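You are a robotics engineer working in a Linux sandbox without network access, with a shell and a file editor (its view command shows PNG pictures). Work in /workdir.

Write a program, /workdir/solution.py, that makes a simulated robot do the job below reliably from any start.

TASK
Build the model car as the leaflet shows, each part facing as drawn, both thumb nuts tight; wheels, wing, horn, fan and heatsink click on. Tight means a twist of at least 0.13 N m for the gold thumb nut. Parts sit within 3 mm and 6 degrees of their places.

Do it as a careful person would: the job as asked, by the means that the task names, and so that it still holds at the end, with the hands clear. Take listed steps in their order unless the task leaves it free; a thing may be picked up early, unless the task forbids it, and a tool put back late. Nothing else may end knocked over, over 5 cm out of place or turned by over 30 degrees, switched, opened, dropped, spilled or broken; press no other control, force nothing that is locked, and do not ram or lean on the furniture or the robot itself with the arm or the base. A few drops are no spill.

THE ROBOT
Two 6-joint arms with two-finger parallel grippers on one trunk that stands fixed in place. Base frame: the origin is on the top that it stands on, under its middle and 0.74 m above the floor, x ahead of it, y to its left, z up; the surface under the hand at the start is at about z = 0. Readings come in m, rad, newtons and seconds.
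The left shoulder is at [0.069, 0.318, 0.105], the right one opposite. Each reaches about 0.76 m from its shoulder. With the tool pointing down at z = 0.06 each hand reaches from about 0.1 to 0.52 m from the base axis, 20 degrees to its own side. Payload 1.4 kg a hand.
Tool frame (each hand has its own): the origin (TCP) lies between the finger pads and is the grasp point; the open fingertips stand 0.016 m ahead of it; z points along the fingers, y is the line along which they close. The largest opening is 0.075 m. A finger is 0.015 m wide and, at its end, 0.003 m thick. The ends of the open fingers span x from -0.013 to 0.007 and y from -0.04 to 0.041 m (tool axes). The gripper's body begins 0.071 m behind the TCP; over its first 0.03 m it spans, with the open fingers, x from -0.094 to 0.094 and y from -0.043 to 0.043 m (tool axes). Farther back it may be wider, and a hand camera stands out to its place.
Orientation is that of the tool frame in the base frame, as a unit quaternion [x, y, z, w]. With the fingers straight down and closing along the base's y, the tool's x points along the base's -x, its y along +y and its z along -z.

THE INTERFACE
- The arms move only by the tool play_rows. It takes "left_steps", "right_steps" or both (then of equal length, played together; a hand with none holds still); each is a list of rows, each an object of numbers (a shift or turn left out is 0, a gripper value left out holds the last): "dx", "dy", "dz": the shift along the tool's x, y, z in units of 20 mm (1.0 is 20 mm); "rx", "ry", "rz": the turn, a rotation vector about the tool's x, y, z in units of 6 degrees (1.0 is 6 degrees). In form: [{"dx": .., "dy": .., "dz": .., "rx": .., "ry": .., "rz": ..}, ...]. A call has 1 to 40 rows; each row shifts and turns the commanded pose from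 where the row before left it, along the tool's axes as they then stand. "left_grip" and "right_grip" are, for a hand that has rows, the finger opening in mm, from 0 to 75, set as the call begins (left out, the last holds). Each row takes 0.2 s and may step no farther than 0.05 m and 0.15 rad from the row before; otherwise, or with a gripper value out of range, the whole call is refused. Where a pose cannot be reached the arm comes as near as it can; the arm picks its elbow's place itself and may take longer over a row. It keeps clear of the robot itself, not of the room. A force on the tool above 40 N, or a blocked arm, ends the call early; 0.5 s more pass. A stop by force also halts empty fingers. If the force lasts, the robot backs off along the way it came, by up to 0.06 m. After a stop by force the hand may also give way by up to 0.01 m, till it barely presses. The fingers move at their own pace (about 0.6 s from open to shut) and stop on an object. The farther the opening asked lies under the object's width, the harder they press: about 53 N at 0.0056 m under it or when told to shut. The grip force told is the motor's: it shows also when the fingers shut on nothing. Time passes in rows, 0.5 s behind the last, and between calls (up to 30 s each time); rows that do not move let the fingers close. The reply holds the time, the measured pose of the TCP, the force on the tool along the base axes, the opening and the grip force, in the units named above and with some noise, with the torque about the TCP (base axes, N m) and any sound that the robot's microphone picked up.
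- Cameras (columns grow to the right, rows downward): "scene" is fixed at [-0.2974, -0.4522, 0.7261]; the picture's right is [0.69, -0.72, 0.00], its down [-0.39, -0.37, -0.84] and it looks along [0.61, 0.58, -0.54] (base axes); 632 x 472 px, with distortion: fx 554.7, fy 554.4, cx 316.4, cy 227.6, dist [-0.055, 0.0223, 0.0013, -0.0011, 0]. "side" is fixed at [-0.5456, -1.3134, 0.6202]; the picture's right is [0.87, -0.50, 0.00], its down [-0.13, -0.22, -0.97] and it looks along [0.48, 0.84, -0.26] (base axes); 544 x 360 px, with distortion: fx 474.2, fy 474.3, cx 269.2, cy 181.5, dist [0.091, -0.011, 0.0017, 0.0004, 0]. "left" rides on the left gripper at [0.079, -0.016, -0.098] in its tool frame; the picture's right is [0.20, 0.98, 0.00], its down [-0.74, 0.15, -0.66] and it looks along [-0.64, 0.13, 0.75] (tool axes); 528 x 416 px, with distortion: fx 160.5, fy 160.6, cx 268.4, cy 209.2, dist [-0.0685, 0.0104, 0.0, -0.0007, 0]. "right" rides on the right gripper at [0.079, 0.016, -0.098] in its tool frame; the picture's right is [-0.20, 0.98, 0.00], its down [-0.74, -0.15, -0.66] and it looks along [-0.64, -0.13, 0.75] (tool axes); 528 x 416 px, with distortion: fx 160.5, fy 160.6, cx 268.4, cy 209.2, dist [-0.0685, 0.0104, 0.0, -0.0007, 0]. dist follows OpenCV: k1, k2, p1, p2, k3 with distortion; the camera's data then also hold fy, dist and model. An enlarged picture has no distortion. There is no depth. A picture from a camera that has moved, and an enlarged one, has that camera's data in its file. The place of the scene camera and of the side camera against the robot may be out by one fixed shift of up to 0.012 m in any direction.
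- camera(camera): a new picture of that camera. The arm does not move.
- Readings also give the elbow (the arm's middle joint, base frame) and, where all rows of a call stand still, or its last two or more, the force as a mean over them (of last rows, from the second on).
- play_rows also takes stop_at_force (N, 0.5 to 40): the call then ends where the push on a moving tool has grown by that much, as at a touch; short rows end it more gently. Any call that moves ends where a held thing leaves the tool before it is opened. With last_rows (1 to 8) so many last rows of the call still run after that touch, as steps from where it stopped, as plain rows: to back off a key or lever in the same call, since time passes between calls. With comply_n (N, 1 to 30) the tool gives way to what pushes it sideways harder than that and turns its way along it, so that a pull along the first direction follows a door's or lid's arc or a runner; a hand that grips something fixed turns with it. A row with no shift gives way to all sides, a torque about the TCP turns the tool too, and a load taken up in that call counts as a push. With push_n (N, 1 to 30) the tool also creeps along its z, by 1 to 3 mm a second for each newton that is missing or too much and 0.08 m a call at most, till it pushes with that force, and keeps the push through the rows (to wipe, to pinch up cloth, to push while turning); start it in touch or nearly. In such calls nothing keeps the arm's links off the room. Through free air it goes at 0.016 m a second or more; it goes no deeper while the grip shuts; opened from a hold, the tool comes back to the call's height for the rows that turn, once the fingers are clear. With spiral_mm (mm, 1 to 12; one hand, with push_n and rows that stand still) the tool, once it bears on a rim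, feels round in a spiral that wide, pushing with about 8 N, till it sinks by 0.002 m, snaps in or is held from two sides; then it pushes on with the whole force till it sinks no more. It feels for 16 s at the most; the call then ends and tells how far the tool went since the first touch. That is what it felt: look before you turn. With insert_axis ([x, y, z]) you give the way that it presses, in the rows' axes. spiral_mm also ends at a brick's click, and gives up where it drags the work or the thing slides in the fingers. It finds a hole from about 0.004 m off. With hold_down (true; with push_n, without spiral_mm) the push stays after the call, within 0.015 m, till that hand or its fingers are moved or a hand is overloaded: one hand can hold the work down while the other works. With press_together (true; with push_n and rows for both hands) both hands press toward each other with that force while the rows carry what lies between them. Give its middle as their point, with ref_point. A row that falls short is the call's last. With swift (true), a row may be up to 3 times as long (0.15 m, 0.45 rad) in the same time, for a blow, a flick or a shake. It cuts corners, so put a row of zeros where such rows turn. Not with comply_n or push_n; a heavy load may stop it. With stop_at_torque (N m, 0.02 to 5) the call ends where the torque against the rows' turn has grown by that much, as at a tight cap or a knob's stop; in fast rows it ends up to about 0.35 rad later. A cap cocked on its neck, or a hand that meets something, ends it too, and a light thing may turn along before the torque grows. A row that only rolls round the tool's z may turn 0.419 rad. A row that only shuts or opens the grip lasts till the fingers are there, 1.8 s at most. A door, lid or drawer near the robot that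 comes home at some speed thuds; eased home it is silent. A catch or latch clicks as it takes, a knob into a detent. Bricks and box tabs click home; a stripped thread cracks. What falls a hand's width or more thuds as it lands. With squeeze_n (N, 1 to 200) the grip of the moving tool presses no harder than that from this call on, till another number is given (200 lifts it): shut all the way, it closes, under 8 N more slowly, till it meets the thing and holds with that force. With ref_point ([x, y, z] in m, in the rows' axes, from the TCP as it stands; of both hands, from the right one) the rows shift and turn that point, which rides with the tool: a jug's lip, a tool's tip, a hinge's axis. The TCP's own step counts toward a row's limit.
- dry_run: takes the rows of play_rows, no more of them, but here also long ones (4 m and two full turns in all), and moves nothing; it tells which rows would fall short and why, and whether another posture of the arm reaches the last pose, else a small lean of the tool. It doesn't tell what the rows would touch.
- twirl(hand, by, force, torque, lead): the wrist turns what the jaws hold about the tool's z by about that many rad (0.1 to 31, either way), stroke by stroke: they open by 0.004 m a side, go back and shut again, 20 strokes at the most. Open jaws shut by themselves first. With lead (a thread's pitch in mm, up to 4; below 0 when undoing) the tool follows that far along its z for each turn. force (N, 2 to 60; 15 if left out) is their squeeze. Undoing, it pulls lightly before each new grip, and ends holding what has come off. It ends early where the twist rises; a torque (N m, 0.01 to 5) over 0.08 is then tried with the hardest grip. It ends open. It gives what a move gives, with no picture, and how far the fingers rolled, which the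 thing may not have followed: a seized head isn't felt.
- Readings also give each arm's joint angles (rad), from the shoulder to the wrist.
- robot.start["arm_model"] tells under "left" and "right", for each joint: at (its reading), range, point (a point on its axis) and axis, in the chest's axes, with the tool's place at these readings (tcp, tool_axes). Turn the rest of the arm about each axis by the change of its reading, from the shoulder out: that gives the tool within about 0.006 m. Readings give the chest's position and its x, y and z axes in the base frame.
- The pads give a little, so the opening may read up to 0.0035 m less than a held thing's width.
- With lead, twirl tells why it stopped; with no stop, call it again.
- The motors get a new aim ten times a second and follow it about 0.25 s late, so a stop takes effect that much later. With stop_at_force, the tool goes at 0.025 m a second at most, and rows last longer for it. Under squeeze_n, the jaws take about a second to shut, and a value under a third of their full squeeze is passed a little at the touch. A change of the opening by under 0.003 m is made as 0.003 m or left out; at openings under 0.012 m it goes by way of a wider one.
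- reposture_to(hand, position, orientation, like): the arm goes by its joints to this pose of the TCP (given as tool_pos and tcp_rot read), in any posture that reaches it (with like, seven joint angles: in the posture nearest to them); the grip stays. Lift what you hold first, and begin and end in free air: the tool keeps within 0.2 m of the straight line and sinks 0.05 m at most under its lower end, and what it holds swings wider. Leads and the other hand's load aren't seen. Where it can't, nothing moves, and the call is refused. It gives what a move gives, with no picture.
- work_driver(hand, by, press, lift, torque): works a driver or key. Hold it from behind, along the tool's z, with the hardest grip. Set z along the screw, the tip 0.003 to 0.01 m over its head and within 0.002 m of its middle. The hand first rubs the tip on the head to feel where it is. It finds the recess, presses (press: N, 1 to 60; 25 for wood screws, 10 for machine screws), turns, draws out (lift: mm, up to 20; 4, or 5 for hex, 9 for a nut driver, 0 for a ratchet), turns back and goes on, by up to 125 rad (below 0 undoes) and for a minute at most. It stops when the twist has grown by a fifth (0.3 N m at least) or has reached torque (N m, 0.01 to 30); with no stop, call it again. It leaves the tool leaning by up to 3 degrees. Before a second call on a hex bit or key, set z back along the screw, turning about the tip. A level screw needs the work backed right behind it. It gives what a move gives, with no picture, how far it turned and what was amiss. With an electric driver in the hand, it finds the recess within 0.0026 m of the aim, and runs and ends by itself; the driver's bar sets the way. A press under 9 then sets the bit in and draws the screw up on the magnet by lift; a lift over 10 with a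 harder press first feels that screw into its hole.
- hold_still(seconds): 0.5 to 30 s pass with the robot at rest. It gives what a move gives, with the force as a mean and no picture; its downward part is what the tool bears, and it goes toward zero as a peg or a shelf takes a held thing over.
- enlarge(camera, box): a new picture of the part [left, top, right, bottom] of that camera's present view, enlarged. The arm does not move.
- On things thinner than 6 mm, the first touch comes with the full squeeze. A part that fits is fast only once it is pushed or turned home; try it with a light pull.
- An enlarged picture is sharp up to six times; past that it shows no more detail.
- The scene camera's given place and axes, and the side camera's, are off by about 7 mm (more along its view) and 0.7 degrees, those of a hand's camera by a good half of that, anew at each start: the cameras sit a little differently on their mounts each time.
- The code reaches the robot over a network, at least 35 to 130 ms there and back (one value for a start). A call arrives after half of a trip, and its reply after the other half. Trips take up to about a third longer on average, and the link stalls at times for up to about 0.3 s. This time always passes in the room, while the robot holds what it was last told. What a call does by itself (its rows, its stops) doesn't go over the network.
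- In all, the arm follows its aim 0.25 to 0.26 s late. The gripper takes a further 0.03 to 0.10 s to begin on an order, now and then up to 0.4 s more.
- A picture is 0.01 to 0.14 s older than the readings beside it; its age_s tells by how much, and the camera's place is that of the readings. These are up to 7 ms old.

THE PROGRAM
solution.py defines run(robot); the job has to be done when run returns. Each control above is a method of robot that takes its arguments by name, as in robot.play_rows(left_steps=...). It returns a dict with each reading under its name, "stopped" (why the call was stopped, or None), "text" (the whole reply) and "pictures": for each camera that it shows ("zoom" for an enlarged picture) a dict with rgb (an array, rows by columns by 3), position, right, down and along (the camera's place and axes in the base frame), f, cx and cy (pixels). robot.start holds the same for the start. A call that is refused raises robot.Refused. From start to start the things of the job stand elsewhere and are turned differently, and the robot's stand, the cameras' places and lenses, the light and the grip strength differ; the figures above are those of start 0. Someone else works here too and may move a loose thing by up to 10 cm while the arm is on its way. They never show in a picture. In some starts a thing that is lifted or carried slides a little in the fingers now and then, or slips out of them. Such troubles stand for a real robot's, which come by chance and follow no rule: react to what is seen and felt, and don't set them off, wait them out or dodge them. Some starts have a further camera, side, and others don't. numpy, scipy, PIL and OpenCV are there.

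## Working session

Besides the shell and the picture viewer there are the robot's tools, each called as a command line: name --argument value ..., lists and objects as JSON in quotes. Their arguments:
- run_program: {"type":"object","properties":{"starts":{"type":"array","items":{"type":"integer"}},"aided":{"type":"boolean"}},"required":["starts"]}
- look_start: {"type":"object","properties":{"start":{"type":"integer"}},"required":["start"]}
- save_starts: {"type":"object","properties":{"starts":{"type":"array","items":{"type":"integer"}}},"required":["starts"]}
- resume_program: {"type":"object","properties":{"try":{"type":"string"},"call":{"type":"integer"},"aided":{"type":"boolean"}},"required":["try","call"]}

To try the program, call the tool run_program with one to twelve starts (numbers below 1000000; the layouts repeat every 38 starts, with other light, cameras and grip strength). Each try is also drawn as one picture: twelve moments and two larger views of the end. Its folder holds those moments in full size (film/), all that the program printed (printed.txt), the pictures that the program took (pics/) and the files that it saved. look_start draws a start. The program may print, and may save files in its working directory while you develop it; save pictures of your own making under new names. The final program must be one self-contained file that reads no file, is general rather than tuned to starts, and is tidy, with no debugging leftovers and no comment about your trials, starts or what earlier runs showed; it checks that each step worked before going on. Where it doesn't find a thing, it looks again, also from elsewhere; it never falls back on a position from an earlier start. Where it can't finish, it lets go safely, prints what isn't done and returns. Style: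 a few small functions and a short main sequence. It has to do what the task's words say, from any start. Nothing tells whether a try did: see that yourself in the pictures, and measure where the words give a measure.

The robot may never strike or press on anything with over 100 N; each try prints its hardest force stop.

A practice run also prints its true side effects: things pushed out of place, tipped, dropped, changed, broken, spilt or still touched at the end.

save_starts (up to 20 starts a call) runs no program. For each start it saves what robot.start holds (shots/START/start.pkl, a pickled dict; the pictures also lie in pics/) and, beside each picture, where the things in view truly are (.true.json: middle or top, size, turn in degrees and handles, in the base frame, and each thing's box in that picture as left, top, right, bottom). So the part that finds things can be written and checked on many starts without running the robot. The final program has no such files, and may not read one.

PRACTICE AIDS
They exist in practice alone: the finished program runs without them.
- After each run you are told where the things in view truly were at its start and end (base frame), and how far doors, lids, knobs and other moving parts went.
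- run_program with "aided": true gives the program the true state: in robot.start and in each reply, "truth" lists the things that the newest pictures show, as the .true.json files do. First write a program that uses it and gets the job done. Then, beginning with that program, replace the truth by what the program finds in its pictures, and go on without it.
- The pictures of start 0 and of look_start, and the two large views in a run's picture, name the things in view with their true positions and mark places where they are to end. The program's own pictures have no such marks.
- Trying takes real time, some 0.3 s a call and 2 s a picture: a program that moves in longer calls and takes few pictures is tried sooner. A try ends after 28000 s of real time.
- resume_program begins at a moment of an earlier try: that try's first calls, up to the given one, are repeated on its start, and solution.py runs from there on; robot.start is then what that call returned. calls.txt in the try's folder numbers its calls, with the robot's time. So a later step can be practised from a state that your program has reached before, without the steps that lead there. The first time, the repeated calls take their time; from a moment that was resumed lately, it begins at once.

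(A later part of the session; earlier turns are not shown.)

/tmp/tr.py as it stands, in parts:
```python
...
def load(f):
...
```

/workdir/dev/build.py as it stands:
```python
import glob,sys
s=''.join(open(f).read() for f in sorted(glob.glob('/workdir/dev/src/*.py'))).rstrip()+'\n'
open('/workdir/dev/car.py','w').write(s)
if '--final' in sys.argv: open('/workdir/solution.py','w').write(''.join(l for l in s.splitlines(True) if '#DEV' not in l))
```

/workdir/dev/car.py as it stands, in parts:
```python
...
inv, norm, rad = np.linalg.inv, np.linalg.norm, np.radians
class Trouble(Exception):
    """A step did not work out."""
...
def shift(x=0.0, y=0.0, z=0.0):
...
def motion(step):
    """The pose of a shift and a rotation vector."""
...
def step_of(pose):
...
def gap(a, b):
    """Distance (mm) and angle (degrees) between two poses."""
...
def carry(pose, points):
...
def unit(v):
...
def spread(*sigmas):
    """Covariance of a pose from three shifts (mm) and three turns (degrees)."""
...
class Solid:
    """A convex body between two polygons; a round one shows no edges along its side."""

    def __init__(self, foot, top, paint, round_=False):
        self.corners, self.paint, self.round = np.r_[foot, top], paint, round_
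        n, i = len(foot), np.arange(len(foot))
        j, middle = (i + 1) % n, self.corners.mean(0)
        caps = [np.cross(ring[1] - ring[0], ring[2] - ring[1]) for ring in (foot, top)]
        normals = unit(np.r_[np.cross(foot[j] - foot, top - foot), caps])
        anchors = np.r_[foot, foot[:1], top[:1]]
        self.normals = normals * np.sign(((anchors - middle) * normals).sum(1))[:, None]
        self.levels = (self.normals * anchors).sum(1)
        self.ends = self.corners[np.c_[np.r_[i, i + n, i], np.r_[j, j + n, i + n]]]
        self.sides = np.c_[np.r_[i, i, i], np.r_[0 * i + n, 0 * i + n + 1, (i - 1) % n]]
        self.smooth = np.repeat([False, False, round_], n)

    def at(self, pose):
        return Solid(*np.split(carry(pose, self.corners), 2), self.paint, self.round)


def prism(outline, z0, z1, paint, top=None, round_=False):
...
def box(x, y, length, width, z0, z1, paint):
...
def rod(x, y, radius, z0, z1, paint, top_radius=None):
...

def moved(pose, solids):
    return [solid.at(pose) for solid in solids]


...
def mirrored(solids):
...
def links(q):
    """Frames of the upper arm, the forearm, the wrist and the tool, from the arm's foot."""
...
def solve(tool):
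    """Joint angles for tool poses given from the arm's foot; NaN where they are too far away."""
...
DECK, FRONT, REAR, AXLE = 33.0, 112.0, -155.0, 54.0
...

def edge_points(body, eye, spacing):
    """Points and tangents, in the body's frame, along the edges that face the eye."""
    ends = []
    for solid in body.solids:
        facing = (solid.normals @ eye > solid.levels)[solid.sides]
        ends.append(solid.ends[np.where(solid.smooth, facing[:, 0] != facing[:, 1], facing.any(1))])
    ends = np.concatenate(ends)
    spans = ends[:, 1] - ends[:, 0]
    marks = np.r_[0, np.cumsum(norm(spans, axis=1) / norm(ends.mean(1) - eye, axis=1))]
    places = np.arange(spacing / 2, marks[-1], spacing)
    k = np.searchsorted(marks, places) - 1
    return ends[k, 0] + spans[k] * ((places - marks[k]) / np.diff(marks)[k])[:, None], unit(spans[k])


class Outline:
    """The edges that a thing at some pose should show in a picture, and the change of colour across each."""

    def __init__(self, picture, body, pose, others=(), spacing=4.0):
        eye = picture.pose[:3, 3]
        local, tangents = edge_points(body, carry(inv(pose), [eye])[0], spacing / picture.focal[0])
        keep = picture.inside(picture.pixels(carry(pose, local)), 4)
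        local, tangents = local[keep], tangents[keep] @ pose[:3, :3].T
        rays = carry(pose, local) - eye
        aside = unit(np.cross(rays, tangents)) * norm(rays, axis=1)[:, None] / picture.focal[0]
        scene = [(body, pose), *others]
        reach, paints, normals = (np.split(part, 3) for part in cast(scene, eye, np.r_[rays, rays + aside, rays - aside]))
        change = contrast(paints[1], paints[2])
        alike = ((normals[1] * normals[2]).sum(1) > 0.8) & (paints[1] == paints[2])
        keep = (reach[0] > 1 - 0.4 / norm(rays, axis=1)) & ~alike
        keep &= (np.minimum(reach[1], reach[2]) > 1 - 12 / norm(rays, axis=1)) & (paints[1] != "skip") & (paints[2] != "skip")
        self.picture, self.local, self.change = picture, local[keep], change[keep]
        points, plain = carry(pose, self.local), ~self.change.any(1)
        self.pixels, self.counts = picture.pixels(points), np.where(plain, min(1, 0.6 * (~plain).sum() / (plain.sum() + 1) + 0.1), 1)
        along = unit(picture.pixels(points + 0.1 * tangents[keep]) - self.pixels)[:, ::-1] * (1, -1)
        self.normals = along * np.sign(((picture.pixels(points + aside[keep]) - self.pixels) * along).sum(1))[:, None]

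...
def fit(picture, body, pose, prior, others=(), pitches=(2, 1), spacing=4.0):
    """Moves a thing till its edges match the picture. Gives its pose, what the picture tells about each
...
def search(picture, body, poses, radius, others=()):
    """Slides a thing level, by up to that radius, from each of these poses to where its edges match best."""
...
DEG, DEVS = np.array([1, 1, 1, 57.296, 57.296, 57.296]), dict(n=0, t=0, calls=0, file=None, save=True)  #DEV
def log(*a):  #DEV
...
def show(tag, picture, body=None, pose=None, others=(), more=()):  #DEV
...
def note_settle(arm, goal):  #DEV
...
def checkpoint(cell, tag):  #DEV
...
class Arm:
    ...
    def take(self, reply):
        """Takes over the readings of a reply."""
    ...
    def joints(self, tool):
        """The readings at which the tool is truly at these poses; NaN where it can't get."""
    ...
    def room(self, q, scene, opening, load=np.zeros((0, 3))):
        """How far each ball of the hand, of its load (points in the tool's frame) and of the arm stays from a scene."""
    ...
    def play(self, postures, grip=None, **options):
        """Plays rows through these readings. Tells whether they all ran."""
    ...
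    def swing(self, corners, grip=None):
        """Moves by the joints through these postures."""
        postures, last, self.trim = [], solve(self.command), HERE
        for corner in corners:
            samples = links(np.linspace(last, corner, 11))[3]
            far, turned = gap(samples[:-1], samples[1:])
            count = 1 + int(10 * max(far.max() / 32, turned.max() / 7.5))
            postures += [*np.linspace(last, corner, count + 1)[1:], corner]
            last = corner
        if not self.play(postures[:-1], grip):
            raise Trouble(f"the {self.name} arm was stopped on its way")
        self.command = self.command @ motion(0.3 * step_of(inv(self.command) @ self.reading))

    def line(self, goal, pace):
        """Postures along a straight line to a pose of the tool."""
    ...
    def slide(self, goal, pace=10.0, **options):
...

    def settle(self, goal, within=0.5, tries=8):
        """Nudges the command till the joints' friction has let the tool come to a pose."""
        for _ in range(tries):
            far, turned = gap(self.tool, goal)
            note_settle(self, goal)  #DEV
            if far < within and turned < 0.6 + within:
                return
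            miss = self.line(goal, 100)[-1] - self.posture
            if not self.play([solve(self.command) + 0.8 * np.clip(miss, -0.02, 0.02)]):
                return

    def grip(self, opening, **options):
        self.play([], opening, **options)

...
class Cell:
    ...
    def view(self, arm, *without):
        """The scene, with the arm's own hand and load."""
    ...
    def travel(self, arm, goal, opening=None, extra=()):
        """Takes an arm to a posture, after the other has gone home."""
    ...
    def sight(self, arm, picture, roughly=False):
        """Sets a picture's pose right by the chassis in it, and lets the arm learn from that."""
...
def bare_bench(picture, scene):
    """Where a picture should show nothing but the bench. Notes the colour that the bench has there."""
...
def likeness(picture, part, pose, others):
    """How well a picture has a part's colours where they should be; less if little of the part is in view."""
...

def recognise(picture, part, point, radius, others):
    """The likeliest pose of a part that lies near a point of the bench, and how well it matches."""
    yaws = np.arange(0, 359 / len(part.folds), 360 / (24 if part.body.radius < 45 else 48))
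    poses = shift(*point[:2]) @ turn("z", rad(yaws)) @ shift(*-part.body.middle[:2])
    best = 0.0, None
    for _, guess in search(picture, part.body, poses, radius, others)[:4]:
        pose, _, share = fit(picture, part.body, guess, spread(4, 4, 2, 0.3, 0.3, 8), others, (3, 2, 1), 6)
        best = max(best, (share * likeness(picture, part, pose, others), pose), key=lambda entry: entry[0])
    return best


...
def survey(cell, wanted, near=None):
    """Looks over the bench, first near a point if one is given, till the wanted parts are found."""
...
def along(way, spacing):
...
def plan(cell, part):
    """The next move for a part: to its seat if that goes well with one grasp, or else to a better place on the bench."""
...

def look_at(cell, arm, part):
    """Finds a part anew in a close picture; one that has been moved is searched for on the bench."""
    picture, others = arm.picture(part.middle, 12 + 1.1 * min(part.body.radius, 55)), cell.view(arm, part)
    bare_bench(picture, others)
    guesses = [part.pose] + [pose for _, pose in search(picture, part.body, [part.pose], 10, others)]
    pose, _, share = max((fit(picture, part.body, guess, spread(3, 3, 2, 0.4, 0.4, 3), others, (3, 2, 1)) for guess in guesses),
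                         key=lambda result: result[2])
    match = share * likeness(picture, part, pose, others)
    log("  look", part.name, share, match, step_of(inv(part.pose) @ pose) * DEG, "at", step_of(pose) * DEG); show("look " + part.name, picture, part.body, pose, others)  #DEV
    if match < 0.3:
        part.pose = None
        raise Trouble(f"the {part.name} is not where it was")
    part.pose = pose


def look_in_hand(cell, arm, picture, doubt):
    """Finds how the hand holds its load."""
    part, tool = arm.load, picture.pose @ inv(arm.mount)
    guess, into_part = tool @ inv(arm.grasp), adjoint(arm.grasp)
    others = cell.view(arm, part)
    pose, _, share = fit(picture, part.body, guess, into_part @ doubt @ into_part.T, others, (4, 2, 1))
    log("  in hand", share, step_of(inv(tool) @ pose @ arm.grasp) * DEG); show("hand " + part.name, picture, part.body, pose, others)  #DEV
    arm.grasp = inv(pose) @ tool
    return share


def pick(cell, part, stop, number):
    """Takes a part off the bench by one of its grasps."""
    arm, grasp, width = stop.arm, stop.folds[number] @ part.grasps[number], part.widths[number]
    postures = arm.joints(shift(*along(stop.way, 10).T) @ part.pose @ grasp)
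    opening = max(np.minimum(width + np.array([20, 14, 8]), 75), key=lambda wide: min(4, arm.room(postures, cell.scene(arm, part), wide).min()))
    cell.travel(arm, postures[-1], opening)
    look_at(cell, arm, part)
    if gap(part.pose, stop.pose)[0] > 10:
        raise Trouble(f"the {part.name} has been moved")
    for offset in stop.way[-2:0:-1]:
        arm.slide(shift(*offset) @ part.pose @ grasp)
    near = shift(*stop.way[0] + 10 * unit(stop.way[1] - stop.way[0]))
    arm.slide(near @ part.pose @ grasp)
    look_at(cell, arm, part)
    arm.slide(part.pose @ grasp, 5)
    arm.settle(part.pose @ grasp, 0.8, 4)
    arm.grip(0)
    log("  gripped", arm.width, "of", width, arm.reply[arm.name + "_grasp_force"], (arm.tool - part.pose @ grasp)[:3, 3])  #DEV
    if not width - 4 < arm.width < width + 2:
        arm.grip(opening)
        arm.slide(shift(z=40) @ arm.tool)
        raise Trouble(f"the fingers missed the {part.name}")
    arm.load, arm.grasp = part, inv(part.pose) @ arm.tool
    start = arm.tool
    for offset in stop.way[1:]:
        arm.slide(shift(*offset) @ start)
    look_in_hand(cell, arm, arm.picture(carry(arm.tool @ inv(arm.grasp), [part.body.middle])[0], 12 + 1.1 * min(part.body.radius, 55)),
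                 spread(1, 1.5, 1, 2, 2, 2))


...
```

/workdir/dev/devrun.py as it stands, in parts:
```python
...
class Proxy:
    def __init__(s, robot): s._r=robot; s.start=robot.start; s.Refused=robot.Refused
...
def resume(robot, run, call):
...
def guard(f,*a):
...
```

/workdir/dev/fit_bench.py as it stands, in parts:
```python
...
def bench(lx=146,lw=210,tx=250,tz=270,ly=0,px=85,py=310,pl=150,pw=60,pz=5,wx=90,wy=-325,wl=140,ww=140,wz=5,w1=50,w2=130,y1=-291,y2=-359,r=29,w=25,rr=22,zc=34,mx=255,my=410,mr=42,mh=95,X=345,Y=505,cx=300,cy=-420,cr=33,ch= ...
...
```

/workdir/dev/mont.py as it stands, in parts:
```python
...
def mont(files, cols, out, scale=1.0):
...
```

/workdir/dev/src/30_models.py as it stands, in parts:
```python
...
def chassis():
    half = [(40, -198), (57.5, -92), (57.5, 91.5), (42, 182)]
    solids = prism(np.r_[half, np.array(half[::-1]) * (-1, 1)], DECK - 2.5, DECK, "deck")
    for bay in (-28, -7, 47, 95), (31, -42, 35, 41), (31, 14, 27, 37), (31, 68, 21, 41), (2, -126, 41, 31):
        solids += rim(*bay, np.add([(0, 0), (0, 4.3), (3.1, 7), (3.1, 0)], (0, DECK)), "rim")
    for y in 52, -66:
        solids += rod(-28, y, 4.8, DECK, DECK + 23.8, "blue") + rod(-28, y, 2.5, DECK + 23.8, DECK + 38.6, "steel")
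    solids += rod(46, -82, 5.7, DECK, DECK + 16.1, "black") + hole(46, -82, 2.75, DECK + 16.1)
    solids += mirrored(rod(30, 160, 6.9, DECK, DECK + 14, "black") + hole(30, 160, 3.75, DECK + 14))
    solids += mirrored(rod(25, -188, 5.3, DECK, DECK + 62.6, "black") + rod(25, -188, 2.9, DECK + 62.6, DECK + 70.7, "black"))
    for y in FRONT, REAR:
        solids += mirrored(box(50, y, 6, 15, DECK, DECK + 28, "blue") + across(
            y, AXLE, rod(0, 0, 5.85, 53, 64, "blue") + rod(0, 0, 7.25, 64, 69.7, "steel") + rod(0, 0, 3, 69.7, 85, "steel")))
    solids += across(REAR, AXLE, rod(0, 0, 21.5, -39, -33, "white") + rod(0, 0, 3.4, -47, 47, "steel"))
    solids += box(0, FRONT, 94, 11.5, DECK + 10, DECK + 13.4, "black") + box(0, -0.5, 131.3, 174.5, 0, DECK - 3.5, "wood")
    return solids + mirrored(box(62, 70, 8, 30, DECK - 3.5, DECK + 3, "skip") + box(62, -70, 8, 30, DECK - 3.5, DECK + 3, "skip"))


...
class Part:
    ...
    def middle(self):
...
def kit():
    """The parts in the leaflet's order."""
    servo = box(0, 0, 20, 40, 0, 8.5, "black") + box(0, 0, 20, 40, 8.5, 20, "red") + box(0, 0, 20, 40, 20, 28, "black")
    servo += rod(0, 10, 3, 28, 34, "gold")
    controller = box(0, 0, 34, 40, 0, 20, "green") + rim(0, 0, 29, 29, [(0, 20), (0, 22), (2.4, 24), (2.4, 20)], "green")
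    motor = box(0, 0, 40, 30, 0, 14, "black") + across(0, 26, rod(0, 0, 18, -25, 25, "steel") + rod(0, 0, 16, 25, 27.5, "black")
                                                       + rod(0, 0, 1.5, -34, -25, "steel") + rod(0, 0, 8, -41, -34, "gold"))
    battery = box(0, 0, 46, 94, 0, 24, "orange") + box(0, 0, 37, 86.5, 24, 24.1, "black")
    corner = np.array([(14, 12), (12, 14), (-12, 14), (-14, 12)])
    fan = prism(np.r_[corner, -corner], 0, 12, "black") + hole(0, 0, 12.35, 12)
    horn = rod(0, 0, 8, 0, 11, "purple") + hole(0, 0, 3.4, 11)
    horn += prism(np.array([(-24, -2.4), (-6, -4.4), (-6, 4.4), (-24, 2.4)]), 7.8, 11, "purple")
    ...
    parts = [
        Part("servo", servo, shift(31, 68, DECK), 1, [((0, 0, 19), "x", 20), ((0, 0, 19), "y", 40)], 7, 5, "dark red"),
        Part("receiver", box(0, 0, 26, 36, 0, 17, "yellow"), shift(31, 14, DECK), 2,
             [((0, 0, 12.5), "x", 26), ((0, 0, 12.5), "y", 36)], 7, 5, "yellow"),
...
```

```bash
cd /workdir && python3 - <<'E'
import re
def sub(f,a,b,n=1):
    s=open('dev/src/'+f).read(); assert s.count(a)>=1,(f,a); open('dev/src/'+f,'w').write(s.replace(a,b) if n==0 else s.replace(a,b,n))
open('dev/ed.py','w').write('''def sub(f,a,b,n=1):
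    import glob
    f=glob.glob('/workdir/dev/src/'+f+'*')[0]
    s=open(f).read(); assert s.count(a)>=1,(f,a); assert n==0 or s.count(a)==1,('many',f,a); open(f,'w').write(s.replace(a,b))
def between(f,a,b,new):
    """replaces from a up to (not including) b"""
    import glob
    f=glob.glob('/workdir/dev/src/'+f+'*')[0]
    s=open(f).read(); i=s.index(a); j=len(s) if b is None else s.index(b,i+1); open(f,'w').write(s[:i]+new+s[j:])
''')
E
cd dev && python3 - <<'E'
from ed import *
sub('10',"""    def __init__(self, foot, top, paint, round_=False):
        self.corners, self.paint, self.round = np.r_[foot, top], paint, round_""","""    def __init__(self, foot, top, paint, round_=False, fillet=0.0):
        self.corners, self.paint, self.round, self.fillet = np.r_[foot, top], paint, round_, fillet""")
sub('10',"self.paint, self.round)","self.paint, self.round, self.fillet)")
sub('10',"def moved(pose, solids):",'''def filleted(radius, solids):
    return [Solid(*np.split(solid.corners, 2), solid.paint, solid.round, radius) for solid in solids]


def moved(pose, solids):''')
between('40',"def edge_points","class Outline",'''def edge_points(body, eye, spacing):
    """Points and tangents, in the body's frame, along the edges that face the eye; and how far a fillet sets each back."""
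    ends, insets = [], []
    for solid in body.solids:
        facing = (solid.normals @ eye > solid.levels)[solid.sides]
        brink = facing[:, 0] != facing[:, 1]
        shown = np.where(solid.smooth, brink, facing.any(1))
        ends.append(solid.ends[shown])
        insets.append(np.zeros((shown.sum(), 3)))
        if solid.fillet:
            corner = solid.normals[solid.sides[shown]].sum(1)
            aside = np.cross(*(ends[-1] - eye).swapaxes(0, 1))
            out = np.where(brink[shown, None], aside * (aside * corner).sum(1, keepdims=True), corner)
            insets[-1] = solid.fillet * (unit(out) - 2 * corner / (corner ** 2).sum(1, keepdims=True))
    ends, insets = np.concatenate(ends), np.concatenate(insets)
    spans = ends[:, 1] - ends[:, 0]
    marks = np.r_[0, np.cumsum(norm(spans, axis=1) / norm(ends.mean(1) - eye, axis=1))]
    places = np.arange(spacing / 2, marks[-1], spacing)
    k = np.searchsorted(marks, places) - 1
    return ends[k, 0] + spans[k] * ((places - marks[k]) / np.diff(marks)[k])[:, None], unit(spans[k]), insets[k]


''')
sub('40',"local, tangents = edge_points","local, tangents, insets = edge_points")
sub('40',"local, tangents = local[keep], tangents[keep] @ pose[:3, :3].T","local, tangents, insets = local[keep], tangents[keep] @ pose[:3, :3].T, insets[keep]")
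sub('40',"picture, local[keep], change[keep]","picture, (local + insets)[keep], change[keep]")
sub('30',"""    solids += box(0, FRONT, 94""","""    solids += mirrored(prism(np.array([(9, 95.9), (47, 99.9), (47, 102.1), (9, 98.1)]), DECK + 8.4, DECK + 10.6, "skip"))
    solids += box(0, FRONT, 94""")
sub('30',"""servo = box(0, 0, 20, 40, 0, 8.5, "black") + box(0, 0, 20, 40, 8.5, 20, "red") + box(0, 0, 20, 40, 20, 28, "black")
    servo += rod(0, 10, 3, 28, 34, "gold")""","""servo = filleted(1, box(0, 0, 20, 40, 0, 28, "black")) + box(0, 0, 20.3, 40.3, 8.5, 20, "red") + rod(0, 10, 3, 28, 34, "gold")""")
sub('30','box(0, 0, 26, 36, 0, 17, "yellow")','filleted(1.5, box(0, 0, 26, 36, 0, 17, "yellow"))')
sub('30','box(0, 0, 34, 40, 0, 20, "green")','filleted(1.2, box(0, 0, 34, 40, 0, 20, "green"))')
sub('30','box(0, 0, 46, 94, 0, 24, "orange")','filleted(2, box(0, 0, 46, 94, 0, 24, "orange"))')
sub('50',"""        self.command = self.command @ motion(0.3 * step_of(inv(self.command) @ self.reading))
""","""        self.restate(self.command)

    def restate(self, command):
        \"\"\"Gives a pose close by outright: rows only add to the last command, and a push or a stop shifts that.\"\"\"
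        pose = self.foot @ command
        try:
            self.take(self.robot.reposture_to(hand=self.name, position=list(pose[:3, 3] / 1000), like=self.reply[self.name + "_joint angles"],
                                              orientation=list(Rotation.from_matrix(pose[:3, :3]).as_quat())))
            self.command = command
        except self.robot.Refused as refusal:
            log("  REFUSED", refusal)  #DEV
            self.command = self.reading
""")
between('50',"    def settle(","    def grip(",'''    def settle(self, goal, within=0.5, tries=8, free=(0, 0, 1)):
        """Nudges the command till the joints' friction has let the tool come to a pose; along one way it may be further off."""
        for _ in range(tries):
            miss = (self.tool - goal)[:3, 3]
            note_settle(self, goal)  #DEV
            if norm(miss - 0.6 * (miss @ free) * np.array(free)) < within and gap(self.tool, goal)[1] < 0.6 + within:
                return
            target = self.line(goal, 100)[-1]
            if not self.play([target + 0.7 * (solve(self.command) - target) + 0.7 * np.clip(target - self.posture, -0.02, 0.02)]):
                return

''')
between('90',"def pick(",None,'''def centred(grasp, planned):
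    """A grasp as the closing fingers leave it: they square the part up and bring it to their middle."""
    return planned @ motion(step_of(inv(planned) @ grasp) * (1, 0, 1, 0, 1, 0))


def pick(cell, part, stop, number):
    """Takes a part off the bench by one of its grasps."""
    arm, grasp, width = stop.arm, stop.folds[number] @ part.grasps[number], part.widths[number]
    offsets = along(stop.way, 3)
    postures, scene = arm.joints(shift(*offsets.T) @ part.pose @ grasp), cell.scene(arm, part)
    opening = max(np.minimum(width + np.array([24, 18, 13, 8]), 75), key=lambda wide: min(4, arm.room(postures, scene[1:], wide).min()))
    clear = np.min([arm.room(postures, [(part.body, part.pose)], max(0, width + more)).min(1) for more in (-12, -4, 4)], 0) > 4
    near = offsets[np.argmax(clear) if clear.any() else -1]
    cell.travel(arm, postures[-1], opening)
    look_at(cell, arm, part)
    if gap(part.pose, stop.pose)[0] > 12:
        raise Trouble(f"the {part.name} has been moved")
    for offset in [*stop.way[-2:0:-1], near]:
        arm.slide(shift(*offset) @ part.pose @ grasp)
    look_at(cell, arm, part)
    arm.settle(shift(*near) @ part.pose @ grasp, 1.2, 4, unit(near))
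    arm.slide(part.pose @ grasp, 5)
    arm.settle(part.pose @ grasp, 1, 2, (0, 0, 0))
    arm.grip(0)
    log("  gripped", arm.width, "of", width, "opening", opening, "near", near, (arm.tool - part.pose @ grasp)[:3, 3])  #DEV
    if not width - 4 < arm.width < width + 2:
        arm.grip(opening)
        arm.slide(shift(z=40) @ arm.tool)
        raise Trouble(f"the fingers missed the {part.name}")
    arm.load, arm.grasp = part, centred(inv(part.pose) @ arm.tool, grasp)
    start = arm.tool
    for offset in stop.way[1:]:
        arm.slide(shift(*offset) @ start)
    look_in_hand(cell, arm, arm.picture(carry(arm.tool @ inv(arm.grasp), [part.body.middle])[0], 12 + 1.1 * min(part.body.radius, 55)),
                 spread(1.5, 0.5, 1.5, 0.7, 2, 0.7))


def press(arm, direction, force, **options):
    """Creeps along a direction of the world till the tool pushes with that force."""
    ahead = links(arm.line(shift(*direction) @ arm.tool, 10)[-1])[3]
    axis = unit((inv(arm.command) @ (ahead - links(arm.posture)[3]))[:3, 3])
    before = arm.tool  #DEV
    arm.play([solve(arm.command)] * 3, push_n=force, insert_axis=list(axis), **options)
    log("  pressed", force, options, "moved", (arm.tool - before)[:3, 3], "F", arm.reply[arm.name + "_contact_force"])  #DEV


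def measure(cell, arm, target):
    """Looks at the load and the car in one picture; tells how the load lies off a pose."""
    picture = arm.picture(target[:3, 3] + target[:3, 2] * arm.load.entry, 70)
    cell.sight(arm, picture)
    look_in_hand(cell, arm, picture, spread(0.7, 0.3, 0.7, 0.5, 1, 0.5))
    return step_of(inv(target) @ arm.tool @ inv(arm.grasp))


def place(cell, part, stop, number):
    arm, target = stop.arm, stop.pose @ stop.folds[number]
    turned = min(part.folds, key=lambda fold: gap(fold @ arm.grasp, part.grasps[number])[1])
    arm.grasp = turned @ arm.grasp
    cell.travel(arm, arm.joints(shift(*stop.way[-1]) @ target @ arm.grasp))
    up = unit(stop.way[-1])
    if stop.pose is part.seat:
        checkpoint(cell, "over " + part.name)  #DEV
        for attempt in range(3):
            for height, within in (part.entry + 6, 1.5), (part.entry + 2.5, 0.5):
                measure(cell, arm, target)
                arm.slide(shift(*up * height) @ target @ arm.grasp, 5)
                arm.settle(shift(*up * height) @ target @ arm.grasp, within, free=up)
            log("  aligned", step_of(inv(target) @ arm.tool @ inv(arm.grasp)) * DEG)  #DEV
            arm.slide(shift(*up * (part.drop - 1)) @ target @ arm.grasp, 2)
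            off = step_of(inv(target) @ arm.tool @ inv(arm.grasp))
            log("  lowered", off * DEG, arm.reply[arm.name + "_contact_force"])  #DEV
            press(arm, -up, part.push)
            off = measure(cell, arm, target)
            log("  pushed", off * DEG)  #DEV
            if off[2] > part.drop + 2:
                press(arm, -up, part.push, spiral_mm=3)
                off = measure(cell, arm, target)
                log("  spiralled", off * DEG)  #DEV
            arm.restate(arm.reading)
            if off[2] < part.drop + 2:
                break
            arm.slide(shift(*stop.way[-1]) @ arm.tool)
    else:
        arm.slide(shift(z=4) @ target @ arm.grasp)
        press(arm, -up, 3)
        arm.restate(arm.reading)
    log("  ended", step_of(inv(target) @ arm.tool @ inv(arm.grasp)) * DEG, arm.reply[arm.name + "_contact_force"])  #DEV
    arm.grip(part.widths[number] + 6)
    arm.load, part.pose = None, target
    arm.slide(shift(*stop.way[-1]) @ arm.tool)
    if stop.pose is part.seat:
        picture = arm.picture(part.middle, 70)
        cell.sight(arm, picture)
        pose, _, share = fit(picture, part.body, target, spread(1, 1, 2, 2, 2, 2), cell.view(arm, part), (3, 2, 1))
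        log("  SEATED", part.name, share, step_of(inv(target) @ pose) * DEG); show("seated " + part.name, picture, part.body, pose, cell.view(arm, part))  #DEV
        part.fitted = True


def install(cell, part):
    for _ in range(8):
        try:
            if part.pose is None:
                survey(cell, [part])
            start, end, number = plan(cell, part)
            pick(cell, part, start, number)
            place(cell, part, end, number)
        except Trouble as trouble:
            log("TROUBLE", trouble)  #DEV
            if any(arm.load for arm in cell.arms):
                raise
            cell.busy.slide(shift(z=30) @ cell.busy.tool)
        if part.fitted:
            checkpoint(cell, "done " + part.name)  #DEV
            return
''')
between('90',"def look_at(","def look_in_hand",'''def look_at(cell, arm, part):
    """Finds a part anew in a close picture; one that has been moved is searched for on the bench."""
    picture, others = arm.picture(part.middle, 12 + 1.1 * min(part.body.radius, 55)), cell.view(arm, part)
    bare_bench(picture, others)
    guesses = [part.pose] + [pose for _, pose in search(picture, part.body, [part.pose], 10, others)]
    fits = [fit(picture, part.body, guess, spread(3, 3, 2, 0.4, 0.4, 3), others, (3, 2, 1)) for guess in guesses]
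    found = [(share * likeness(picture, part, pose, others), pose) for pose, _, share in fits]
    if part.slot is None:
        found.append(recognise(picture, part, part.middle, 10, others, -0.03))
    match, pose = max(found, key=lambda entry: entry[0])
    log("  look", part.name, np.array([f[0] for f in found]), step_of(inv(part.pose) @ pose) * DEG, "at", step_of(pose) * DEG); show("look " + part.name, picture, part.body, pose, others)  #DEV
    if match < 0.3:
        part.pose = None
        raise Trouble(f"the {part.name} is not where it was")
    part.pose = min(pose @ part.folds, key=lambda folded: gap(folded, part.pose)[1])


''')
sub('90',"if gap(part.pose, stop.pose)[0] > 12:","if max(gap(part.pose, stop.pose)) > 12:")
sub('70',"def recognise(picture, part, point, radius, others):","def recognise(picture, part, point, radius, others, bonus=0.0):")
sub('70',"    return best\n","    return best[0] + bonus, best[1]\n")
E
python3 build.py && cd .. && cat > solution.py <<'E'
import sys; sys.path.insert(0,'/workdir/dev')
from devrun import *
def go(robot):
    cell=resume(robot,'015_start0',91)
    for part in cell.parts[:10]: install(cell,part)
def run(robot): guard(go,robot)
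E
cat > dev/t9.py <<'E'
from devrun import *
import glob
cell=pickle.load(open('/workdir/runs/015_start0/ck0091_survey.pkl','rb')); print(cell.__dict__.keys())
E
cd dev && python3 t9.py
```

```text
dict_keys(['robot', 'arms', 'parts', 'random', 'mounts', 'busy'])
```

resume_program --try "015_start0" --call 91

```text
start 0: the program ran to its end; ended at 345 s after 151 calls; force stops 0; side effects: car battery is still touched; picture: runs/019_start0/film.png
truly, at the start (base frame, m): car motor middle [0.17, 0.039, 0.022], turned -103.0 degrees; steering servo middle [0.493, 0.254, 0.017], turned -130.0 degrees; yellow receiver middle [0.176, 0.287, 0.009], turned 139.0 degrees; green speed controller middle [0.3, 0.454, 0.012], turned -92.0 degrees; hardcase battery middle [0.259, 0.048, 0.012], turned -89.0 degrees; battery strap middle [0.245, 0.23, 0.012], turned -90.0 degrees; front bumper middle [0.075, 0.486, 0.008], turned 56.0 degrees; body post middle [0.475, 0.59, 0.04], turned -90.0 degrees; body post middle [0.475, 0.54, 0.04], turned -90.0 degrees; aerial tube middle [0.474, 0.487, 0.061], turned -90.0 degrees; motor heatsink middle [0.477, -0.203, 0.009], turned -142.0 degrees; steering horn middle [0.474, 0.4, 0.006], turned 89.0 degrees; cooling fan middle [0.543, 0.563, 0.006], turned 17.0 degrees; gold thumb nut middle [0.123, 0.357, 0.007], turned -25.0 degrees; gold thumb nut middle [0.409, 0.444, 0.007], turned -63.0 degrees; rear wing middle [0.339, -0.066, 0.011], turned 3.0 degrees
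truly, at the end (base frame, m): car motor middle [0.383, 0.104, 0.055], turned -90.0 degrees; steering servo middle [0.42, 0.298, 0.05], turned -91.0 degrees; yellow receiver middle [0.427, 0.244, 0.046], turned 93.0 degrees; green speed controller middle [0.421, 0.188, 0.045], turned 90.0 degrees; hardcase battery middle [0.26, 0.047, 0.045], turned -89.0 degrees; battery strap middle [0.245, 0.23, 0.012], turned -90.0 degrees; front bumper middle [0.075, 0.486, 0.008], turned 56.0 degrees; body post middle [0.475, 0.59, 0.04], turned -90.0 degrees; body post middle [0.475, 0.54, 0.04], turned -90.0 degrees; aerial tube middle [0.474, 0.487, 0.061], turned -90.0 degrees; motor heatsink middle [0.477, -0.203, 0.009], turned -142.0 degrees; steering horn middle [0.474, 0.4, 0.006], turned 89.0 degrees; cooling fan middle [0.543, 0.563, 0.006], turned 17.0 degrees; gold thumb nut middle [0.123, 0.357, 0.007], turned -25.0 degrees; gold thumb nut middle [0.409, 0.444, 0.007], turned -63.0 degrees; rear wing middle [0.339, -0.066, 0.011], turned 3.0 degrees
```

```bash
cd /workdir && cat > dev/lg <<'E'
#!/bin/bash
# lg [run] : log without the survey noise
d=${1:-$(ls -d /workdir/runs/* | tail -1)}; [ -d "$d" ] || d=$(ls -d /workdir/runs/*$1* | tail -1)
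grep -v "suspect\|\] view \|sight \|direct \|CMP" $d/log.txt | sed 's/  */ /g; s/\[ /[/g' | cut -c1-${W:-190}
E
chmod +x dev/lg; dev/lg
```

```text
[91 t0 c1] resumed left (np.float64(1.0765784840035117), np.float64(0.16953218006999282))
[91 t0 c1] resumed right (np.float64(1.1600570314709968), np.float64(0.2616926305194872))
[91 t0 c1] plan servo left total 2.38 seat way [0. 0. 40.] width 20 tilt 12.0 awk 0.6 0.66 1.12
[94 t140 c2] look servo [0.57 0.57 0.54] [1.72 -5.16 0.75 0.44 0.58 0.11] at [103.85 25.49 -2.58 0.49 0.21 -39.87]
[96 t143 c3] look servo [0.57 0.57 0.46] [0.23 0.71 -0.65 0.38 0.26 0.1 ] at [104.48 25.89 -3.22 0.95 0.32 -39.77]
[101 t149 c3] gripped 19.1 of 20 opening 44 near [0. 0. 20.] [0.22 -0.5 0.15]
[103 t151 c3] in hand 0.59 [0.2 0.11 -1.13 -0.7 1.89 -0.32]
[106 t153 c4] in hand 0.61 [-0.06 -0.03 -0.11 -0.13 0.57 0.01]
[109 t156 c4] in hand 0.63 [-0.03 -0.04 0.14 0.06 0.38 -0. ]
[112 t159 c4] aligned [-0.04 -0.14 9.45 0.06 -0.1 -0.11]
[113 t161 c4] lowered [-0.16 -0.08 1.09 0.07 -0.02 -0.23] [0.9, 0.1, -0.1]
[114 t162 c4] pressed 5 {} moved [-0.02 -0.01 -2.11] F [2.1, -1.4, 6.8]
[115 t162 c4] in hand 0.69 [-0.16 0.1 0.11 -0.17 -0.29 -0.1 ]
[115 t162 c5] pushed [-0.43 0.81 -0.16 0.36 -0.2 -0.06]
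[116 t162 c5] ended [-0.69 0.73 0.91 0.37 -0.29 0.13] [0.6, 0.1, -1.5]
[119 t165 c5] SEATED servo 0.59 [-0.6 0.54 -0.88 -1.12 0.7 -0.12]
[119 t165 c5] plan receiver left total 7.57 seat way [0. 0. 40.] width 36 tilt 12.0 awk 1.7 2.41 3.45
[122 t169 c6] look receiver [0.7 0.69 0.68] [-3.31 -3.24 6.93 -0.09 0.05 -0.24] at [-213.81 55.77 0.33 -0.06 0.06 48.85]
[124 t171 c6] look receiver [0.69 0.69 0.66] [0.61 -0.01 -0.19 -0.15 -0.12 0.23] at [-213.4 56.22 0.14 -0.15 -0.11 49.08]
[127 t176 c6] gripped 35.0 of 36 opening 54 near [0. 0. 14.29] [-0.35 -0.67 -0.52]
[129 t177 c6] in hand 0.77 [-0.57 0. 0.3 -0.33 2.99 0.27]
[132 t180 c7] in hand 0.81 [2.34 -0.46 -2. -0.12 -1.95 -0.11]
[134 t183 c7] in hand 0.74 [0.73 -0.13 -1.17 0.14 -0.4 0.08]
[137 t186 c7] aligned [-0.1 0.31 9.24 0.08 0. -0.06]
[138 t187 c7] lowered [-0.7 0.14 4.06 0. 0.3 -0.11] [2.7, 0.0, 2.9]
[139 t188 c7] pressed 5 {} moved [0.24 -0.03 -0.51] F [5.3, -0.4, 5.8]
[140 t188 c7] in hand 0.78 [0.02 -0.19 -0.16 0.06 -1.47 0.39]
[140 t188 c7] pushed [-0.62 -0.27 4.08 -0.18 -1.53 -0.46]
[141 t206 c7] NOTE left None ['the left tool went since the first touch: [0.0, 0.0001, 0.0]'] F [0.7, -1.0, 8.6]
[141 t206 c7] pressed 5 {'spiral_mm': 3} moved [1.17 0.49 -1.64] F [0.7, -1.0, 8.6]
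[142 t206 c8] in hand 0.77 [0.15 0.03 -0.25 0.25 -0.24 -0.03]
[142 t206 c8] spiralled [-0.98 -0.22 4.35 -0.44 -0.59 -0.7 ]
[145 t208 c8] in hand 0.78 [-0.51 0.33 1.05 -0.03 1.43 0.13]
[147 t210 c8] in hand 0.77 [0.13 -0.11 -0.26 0.17 0.1 -0.01]
[149 t212 c8] aligned [-0.18 0.03 8.87 -0.19 0.14 -0.13]
[150 t213 c8] lowered [-0.94 -0.16 2.92 -0.29 0.27 -0.13] [1.5, 0.4, 2.4]
[151 t214 c8] pressed 5 {} moved [-0.33 0.13 -0.31] F [6.1, -0.5, 3.3]
[152 t214 c9] in hand 0.77 [0.22 -0.18 -0.54 0.04 -1.32 0.12]
[152 t214 c9] pushed [-0.81 -0.35 3.93 -0.27 -1.47 -0.21]
[153 t232 c9] NOTE left None ['the left tool went since the first touch: [0.0001, 0.0001, 0.0]'] F [2.3, -0.7, 8.6]
[153 t232 c9] pressed 5 {'spiral_mm': 3} moved [1.9 -0.08 -1.76] F [2.3, -0.7, 8.6]
[154 t232 c9] in hand 0.78 [0.12 0.04 -0.23 0.06 -0.31 -0.02]
[154 t232 c9] spiralled [-0.96 -0.31 4.13 -0.32 -0.59 0.03]
[157 t234 c9] in hand 0.82 [-0.4 0.29 1.02 -0.08 1.48 -0.03]
[159 t235 c9] in hand 0.77 [0.15 -0.19 -0.37 0.17 0.22 -0.13]
[162 t238 c9] aligned [0.18 0.15 9.18 -0.04 -0.14 0.09]
[163 t240 c9] lowered [-0.95 -0.3 3. -0.27 -0.06 0.02] [3.9, 0.6, 4.3]
[164 t241 c9] pressed 5 {} moved [-0.37 -0.01 -0.53] F [-2.1, 0.7, 3.9]
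[165 t241 c10] in hand 0.78 [0.16 -0.08 -0.49 -0.06 -1.27 0.14]
[165 t241 c10] pushed [-0.92 -0.32 3.85 -0.21 -1.77 -0.11]
[166 t259 c10] NOTE left None ['the left tool went since the first touch: [0.0003, 0.0001, 0.0001]'] F [1.8, -0.4, 8.7]
[166 t259 c10] pressed 5 {'spiral_mm': 3} moved [1.99 0.28 -1.54] F [1.8, -0.4, 8.7]
[167 t259 c10] in hand 0.78 [0. 0.03 0.02 -0.11 -0.39 -0.07]
[167 t259 c10] spiralled [-0.89 -0.33 3.93 -0.22 -0.53 0.72]
[169 t261 c10] ended [6.38 -1.79 23.69 -0.66 -2.58 0.64] [-0.1, -0.3, -0.5]
[172 t263 c10] SEATED receiver 0.76 [4.28 0.15 8.21 2.33 -7.34 3.32]
[172 t263 c11] plan speed controller left total 3.44 seat way [0. 0. 40.] width 34 tilt 0.0 awk 1.63 0.64 1.17
[175 t268 c11] look speed controller [0.51 0.52 0.45] [0.21 1.61 2.3 0.51 -0.06 0.22] at [-90.64 225.2 -0.59 0.69 -0.04 -2.4 ]
[177 t270 c12] look speed controller [0.47 0.47 0.48] [0.35 0.04 -0.55 -0.42 -0.09 -0.04] at [-90.29 225.24 -1.14 0.27 -0.12 -2.44]
[182 t276 c12] gripped 33.2 of 34 opening 58 near [0. 0. 17.14] [-0.36 -0.99 -0.76]
[184 t278 c12] in hand 0.62 [-0.16 0.06 -0.73 0.23 1.64 -0.34]
[187 t284 c13] in hand 0.45 [0.24 -0.03 0.17 0.06 -0.91 0.26]
[189 t286 c13] in hand 0.41 [0.46 -0.26 -0.64 -0.14 -0.23 -0.17]
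[191 t288 c13] aligned [0.21 -0.05 9.5 -0.17 -0.03 -0.1 ]
[192 t290 c13] lowered [0.61 -0.1 0.94 -0.09 -0.13 -0.11] [0.3, 0.5, 0.2]
[193 t292 c13] pressed 5 {} moved [-0.24 0.41 -1.48] F [2.1, -1.8, 3.0]
[194 t292 c13] in hand 0.33 [1.08 -0.92 -1.53 -0. 0.75 -0.3 ]
[194 t292 c13] pushed [1.22 -1.48 1.46 -0.7 0.08 0.15]
[195 t292 c14] ended [1.68 -1.9 1.74 -0.79 -0.12 0.04] [-2.9, 1.1, -0.9]
[198 t295 c14] SEATED speed controller 0.37 [0.43 -2.04 2.49 -1.02 1.34 1.24]
[198 t295 c14] plan motor left total 3.61 seat way [0. 0. 40.] width 36.0 tilt 0.0 awk 0.53 0.36 2.71
[201 t299 c15] look motor [0.38 0.38 0.36] [0.09 -0.25 -1.35 0.05 -0.41 -0.36] at [-211.89 -194.42 0.3 0.05 -0.15 -12.96]
[203 t301 c16] look motor [0.41 0.41 0.37] [0.15 0.04 -0.14 0.06 -0.12 0.07] at [-211.73 -194.42 0.16 0.09 -0.28 -12.89]
[206 t306 c16] gripped 35.2 of 36.0 opening 60.0 near [0. 0. 25.71] [0.44 0.49 -1.2 ]
[208 t308 c16] in hand 0.45 [-0.25 -0.08 1.15 -0.31 0.29 -0.15]
[211 t314 c17] in hand 0.49 [0.34 -0.14 -0.27 -0.05 0.39 -0.39]
[215 t318 c17] in hand 0.51 [0. 0.03 0. -0.31 0.21 0.37]
[224 t325 c17] aligned [-0.09 0.04 7.99 0.12 0.13 -0.05]
[225 t326 c17] lowered [0.57 0.18 -0.03 0.06 -0.22 0.03] [2.2, -1.6, 1.4]
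[226 t328 c17] pressed 5 {} moved [-0. 0.02 -0.26] F [4.5, -2.7, 4.8]
[227 t328 c17] in hand 0.52 [0.01 -0.12 -0.11 0.06 -0.06 -0.02]
[227 t328 c17] pushed [-0.82 0.1 0.44 0.01 -0.33 -0.07]
[228 t328 c17] ended [-1.36 0.4 0.27 0.03 -0.29 -0.07] [-0.3, -0.1, -1.0]
[231 t331 c18] SEATED motor 0.59 [-1.41 0.19 0.45 0.42 0.85 -0.17]
[231 t331 c18] plan battery left total 3.45 seat way [0. 0. 40.] width 46 tilt 0.0 awk 1.63 0.67 1.15
[234 t336 c19] look battery [0.68 0.68 0.65] [0.54 -0.18 1.81 0.05 -0.09 -0.17] at [-129.84 -182.86 -1.35 0.16 0.09 1.17]
[236 t339 c20] look battery [0.72 0.72 0.68] [0.34 -0.37 -0.19 -0.17 0.03 0.06] at [-129.49 -183.22 -1.55 -0.01 0.12 1.23]
[240 t344 c20] gripped 45.5 of 46 opening 70 near [0. 0. 17.14] [0.23 0.29 0.27]
[242 t345 c20] in hand 0.82 [0.46 0.06 -0.08 0.16 0.22 -0.12]
[242 t345 c25] TROUBLE no free way for the left arm
[242 t345 c25] CRASH Traceback (most recent call last):
 File "/workdir/dev/devrun.py", line 28, in guard
 try: return f(*a)
 ~^^^^
 File "solution.py", line 5, in go
 for part in cell.parts[:10]: install(cell,part)
 ~~~~~~~^^^^^^^^^^^
 File "/workdir/dev/car.py", line 1276, in install
 place(cell, part, end, number)
 ~~~~~^^^^^^^^^^^^^^^^^^^^^^^^^
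 File "/workdir/dev/car.py", line 1229, in place
 cell.travel(arm, arm.joints(shift(*stop.way[-1]) @ target @ arm.grasp))
 ~~~~~~~~~~~^^^^^^^^^^^^^^^^^^^^^^^^^^^^^^^^^^^^^^^^^^^^^^^^^^^^^^^^^^^^
 File "/workdir/dev/car.py", line 862, in travel
 arm.swing(self.route(arm, goal, width, extra), opening)
 ~~~~~~~~~~^^^^^^^^^^^^^^^^^^^^^^^^^
 File "/workdir/dev/car.py", line 854, in route
 raise Trouble(f"no free way for the {arm.name} arm")
car.Trouble: no free way for the left arm
```

```bash
cd /workdir && ls runs/019_start0/*.jpg | xargs -n1 basename | tr '\n' ' '; cd runs/019_start0; python3 ../../dev/mont.py /tmp/a.png 4 0.9 v009* v010* v011* v013* v023* v026* v027* v029* v030* v033* v036* v037*
```

```text
v001_look_servo.jpg v002_look_servo.jpg v003_hand_servo.jpg v004_hand_servo.jpg v005_hand_servo.jpg v006_hand_servo.jpg v007_seated_servo.jpg v008_look_receiver.jpg v009_look_receiver.jpg v010_hand_receiver.jpg v011_hand_receiver.jpg v012_hand_receiver.jpg v013_hand_receiver.jpg v014_hand_receiver.jpg v015_hand_receiver.jpg v016_hand_receiver.jpg v017_hand_receiver.jpg v018_hand_receiver.jpg v019_hand_receiver.jpg v020_hand_receiver.jpg v021_hand_receiver.jpg v022_hand_receiver.jpg v023_seated_receiver.jpg v024_look_speed_controller.jpg v025_look_speed_controller.jpg v026_hand_speed_controller.jpg v027_hand_speed_controller.jpg v028_hand_speed_controller.jpg v029_hand_speed_controller.jpg v030_seated_speed_controller.jpg v031_look_motor.jpg v032_look_motor.jpg v033_hand_motor.jpg v034_hand_motor.jpg v035_hand_motor.jpg v036_hand_motor.jpg v037_seated_motor.jpg v038_look_battery.jpg v039_look_battery.jpg v040_hand_battery.jpg Traceback (most recent call last):
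  File "/workdir/runs/019_start0/../../dev/mont.py", line 11, in <module>
    mont(sys.argv[4:],int(sys.argv[2]),sys.argv[1],float(sys.argv[3]))
    ~~~~^^^^^^^^^^^^^^^^^^^^^^^^^^^^^^^^^^^^^^^^^^^^^^^^^^^^^^^^^^^^^^
  File "/workdir/runs/019_start0/../../dev/mont.py", line 4, in mont
    ims=[cv2.resize(i,None,fx=scale,fy=scale,interpolation=cv2.INTER_AREA if scale<1 else cv2.INTER_CUBIC) for i in ims]
         ~~~~~~~~~~^^^^^^^^^^^^^^^^^^^^^^^^^^^^^^^^^^^^^^^^^^^^^^^^^^^^^^^^^^^^^^^^^^^^^^^^^^^^^^^^^^^^^^^
cv2.error: OpenCV(4.12.0) /io/opencv/modules/imgproc/src/resize.cpp:4208: error: (-215:Assertion failed) !ssize.empty() in function 'resize'
```

```bash
cd /workdir && cat > dev/mv <<'E'
#!/bin/bash
# mv run cols scale n n n ... : montage of numbered pictures
d=$(ls -d /workdir/runs/*$1* | tail -1); c=$2; s=$3; shift 3; f=""
for n in "$@"; do f="$f $(ls $d/v$(printf %03d $n)_*.jpg)"; done
python3 /workdir/dev/mont.py /tmp/a.png $c $s $f
E
chmod +x dev/mv; dev/mv 019 4 0.9 9 10 11 13 23 26 27 29 30 33 36 37
```

```text
(no output)
```

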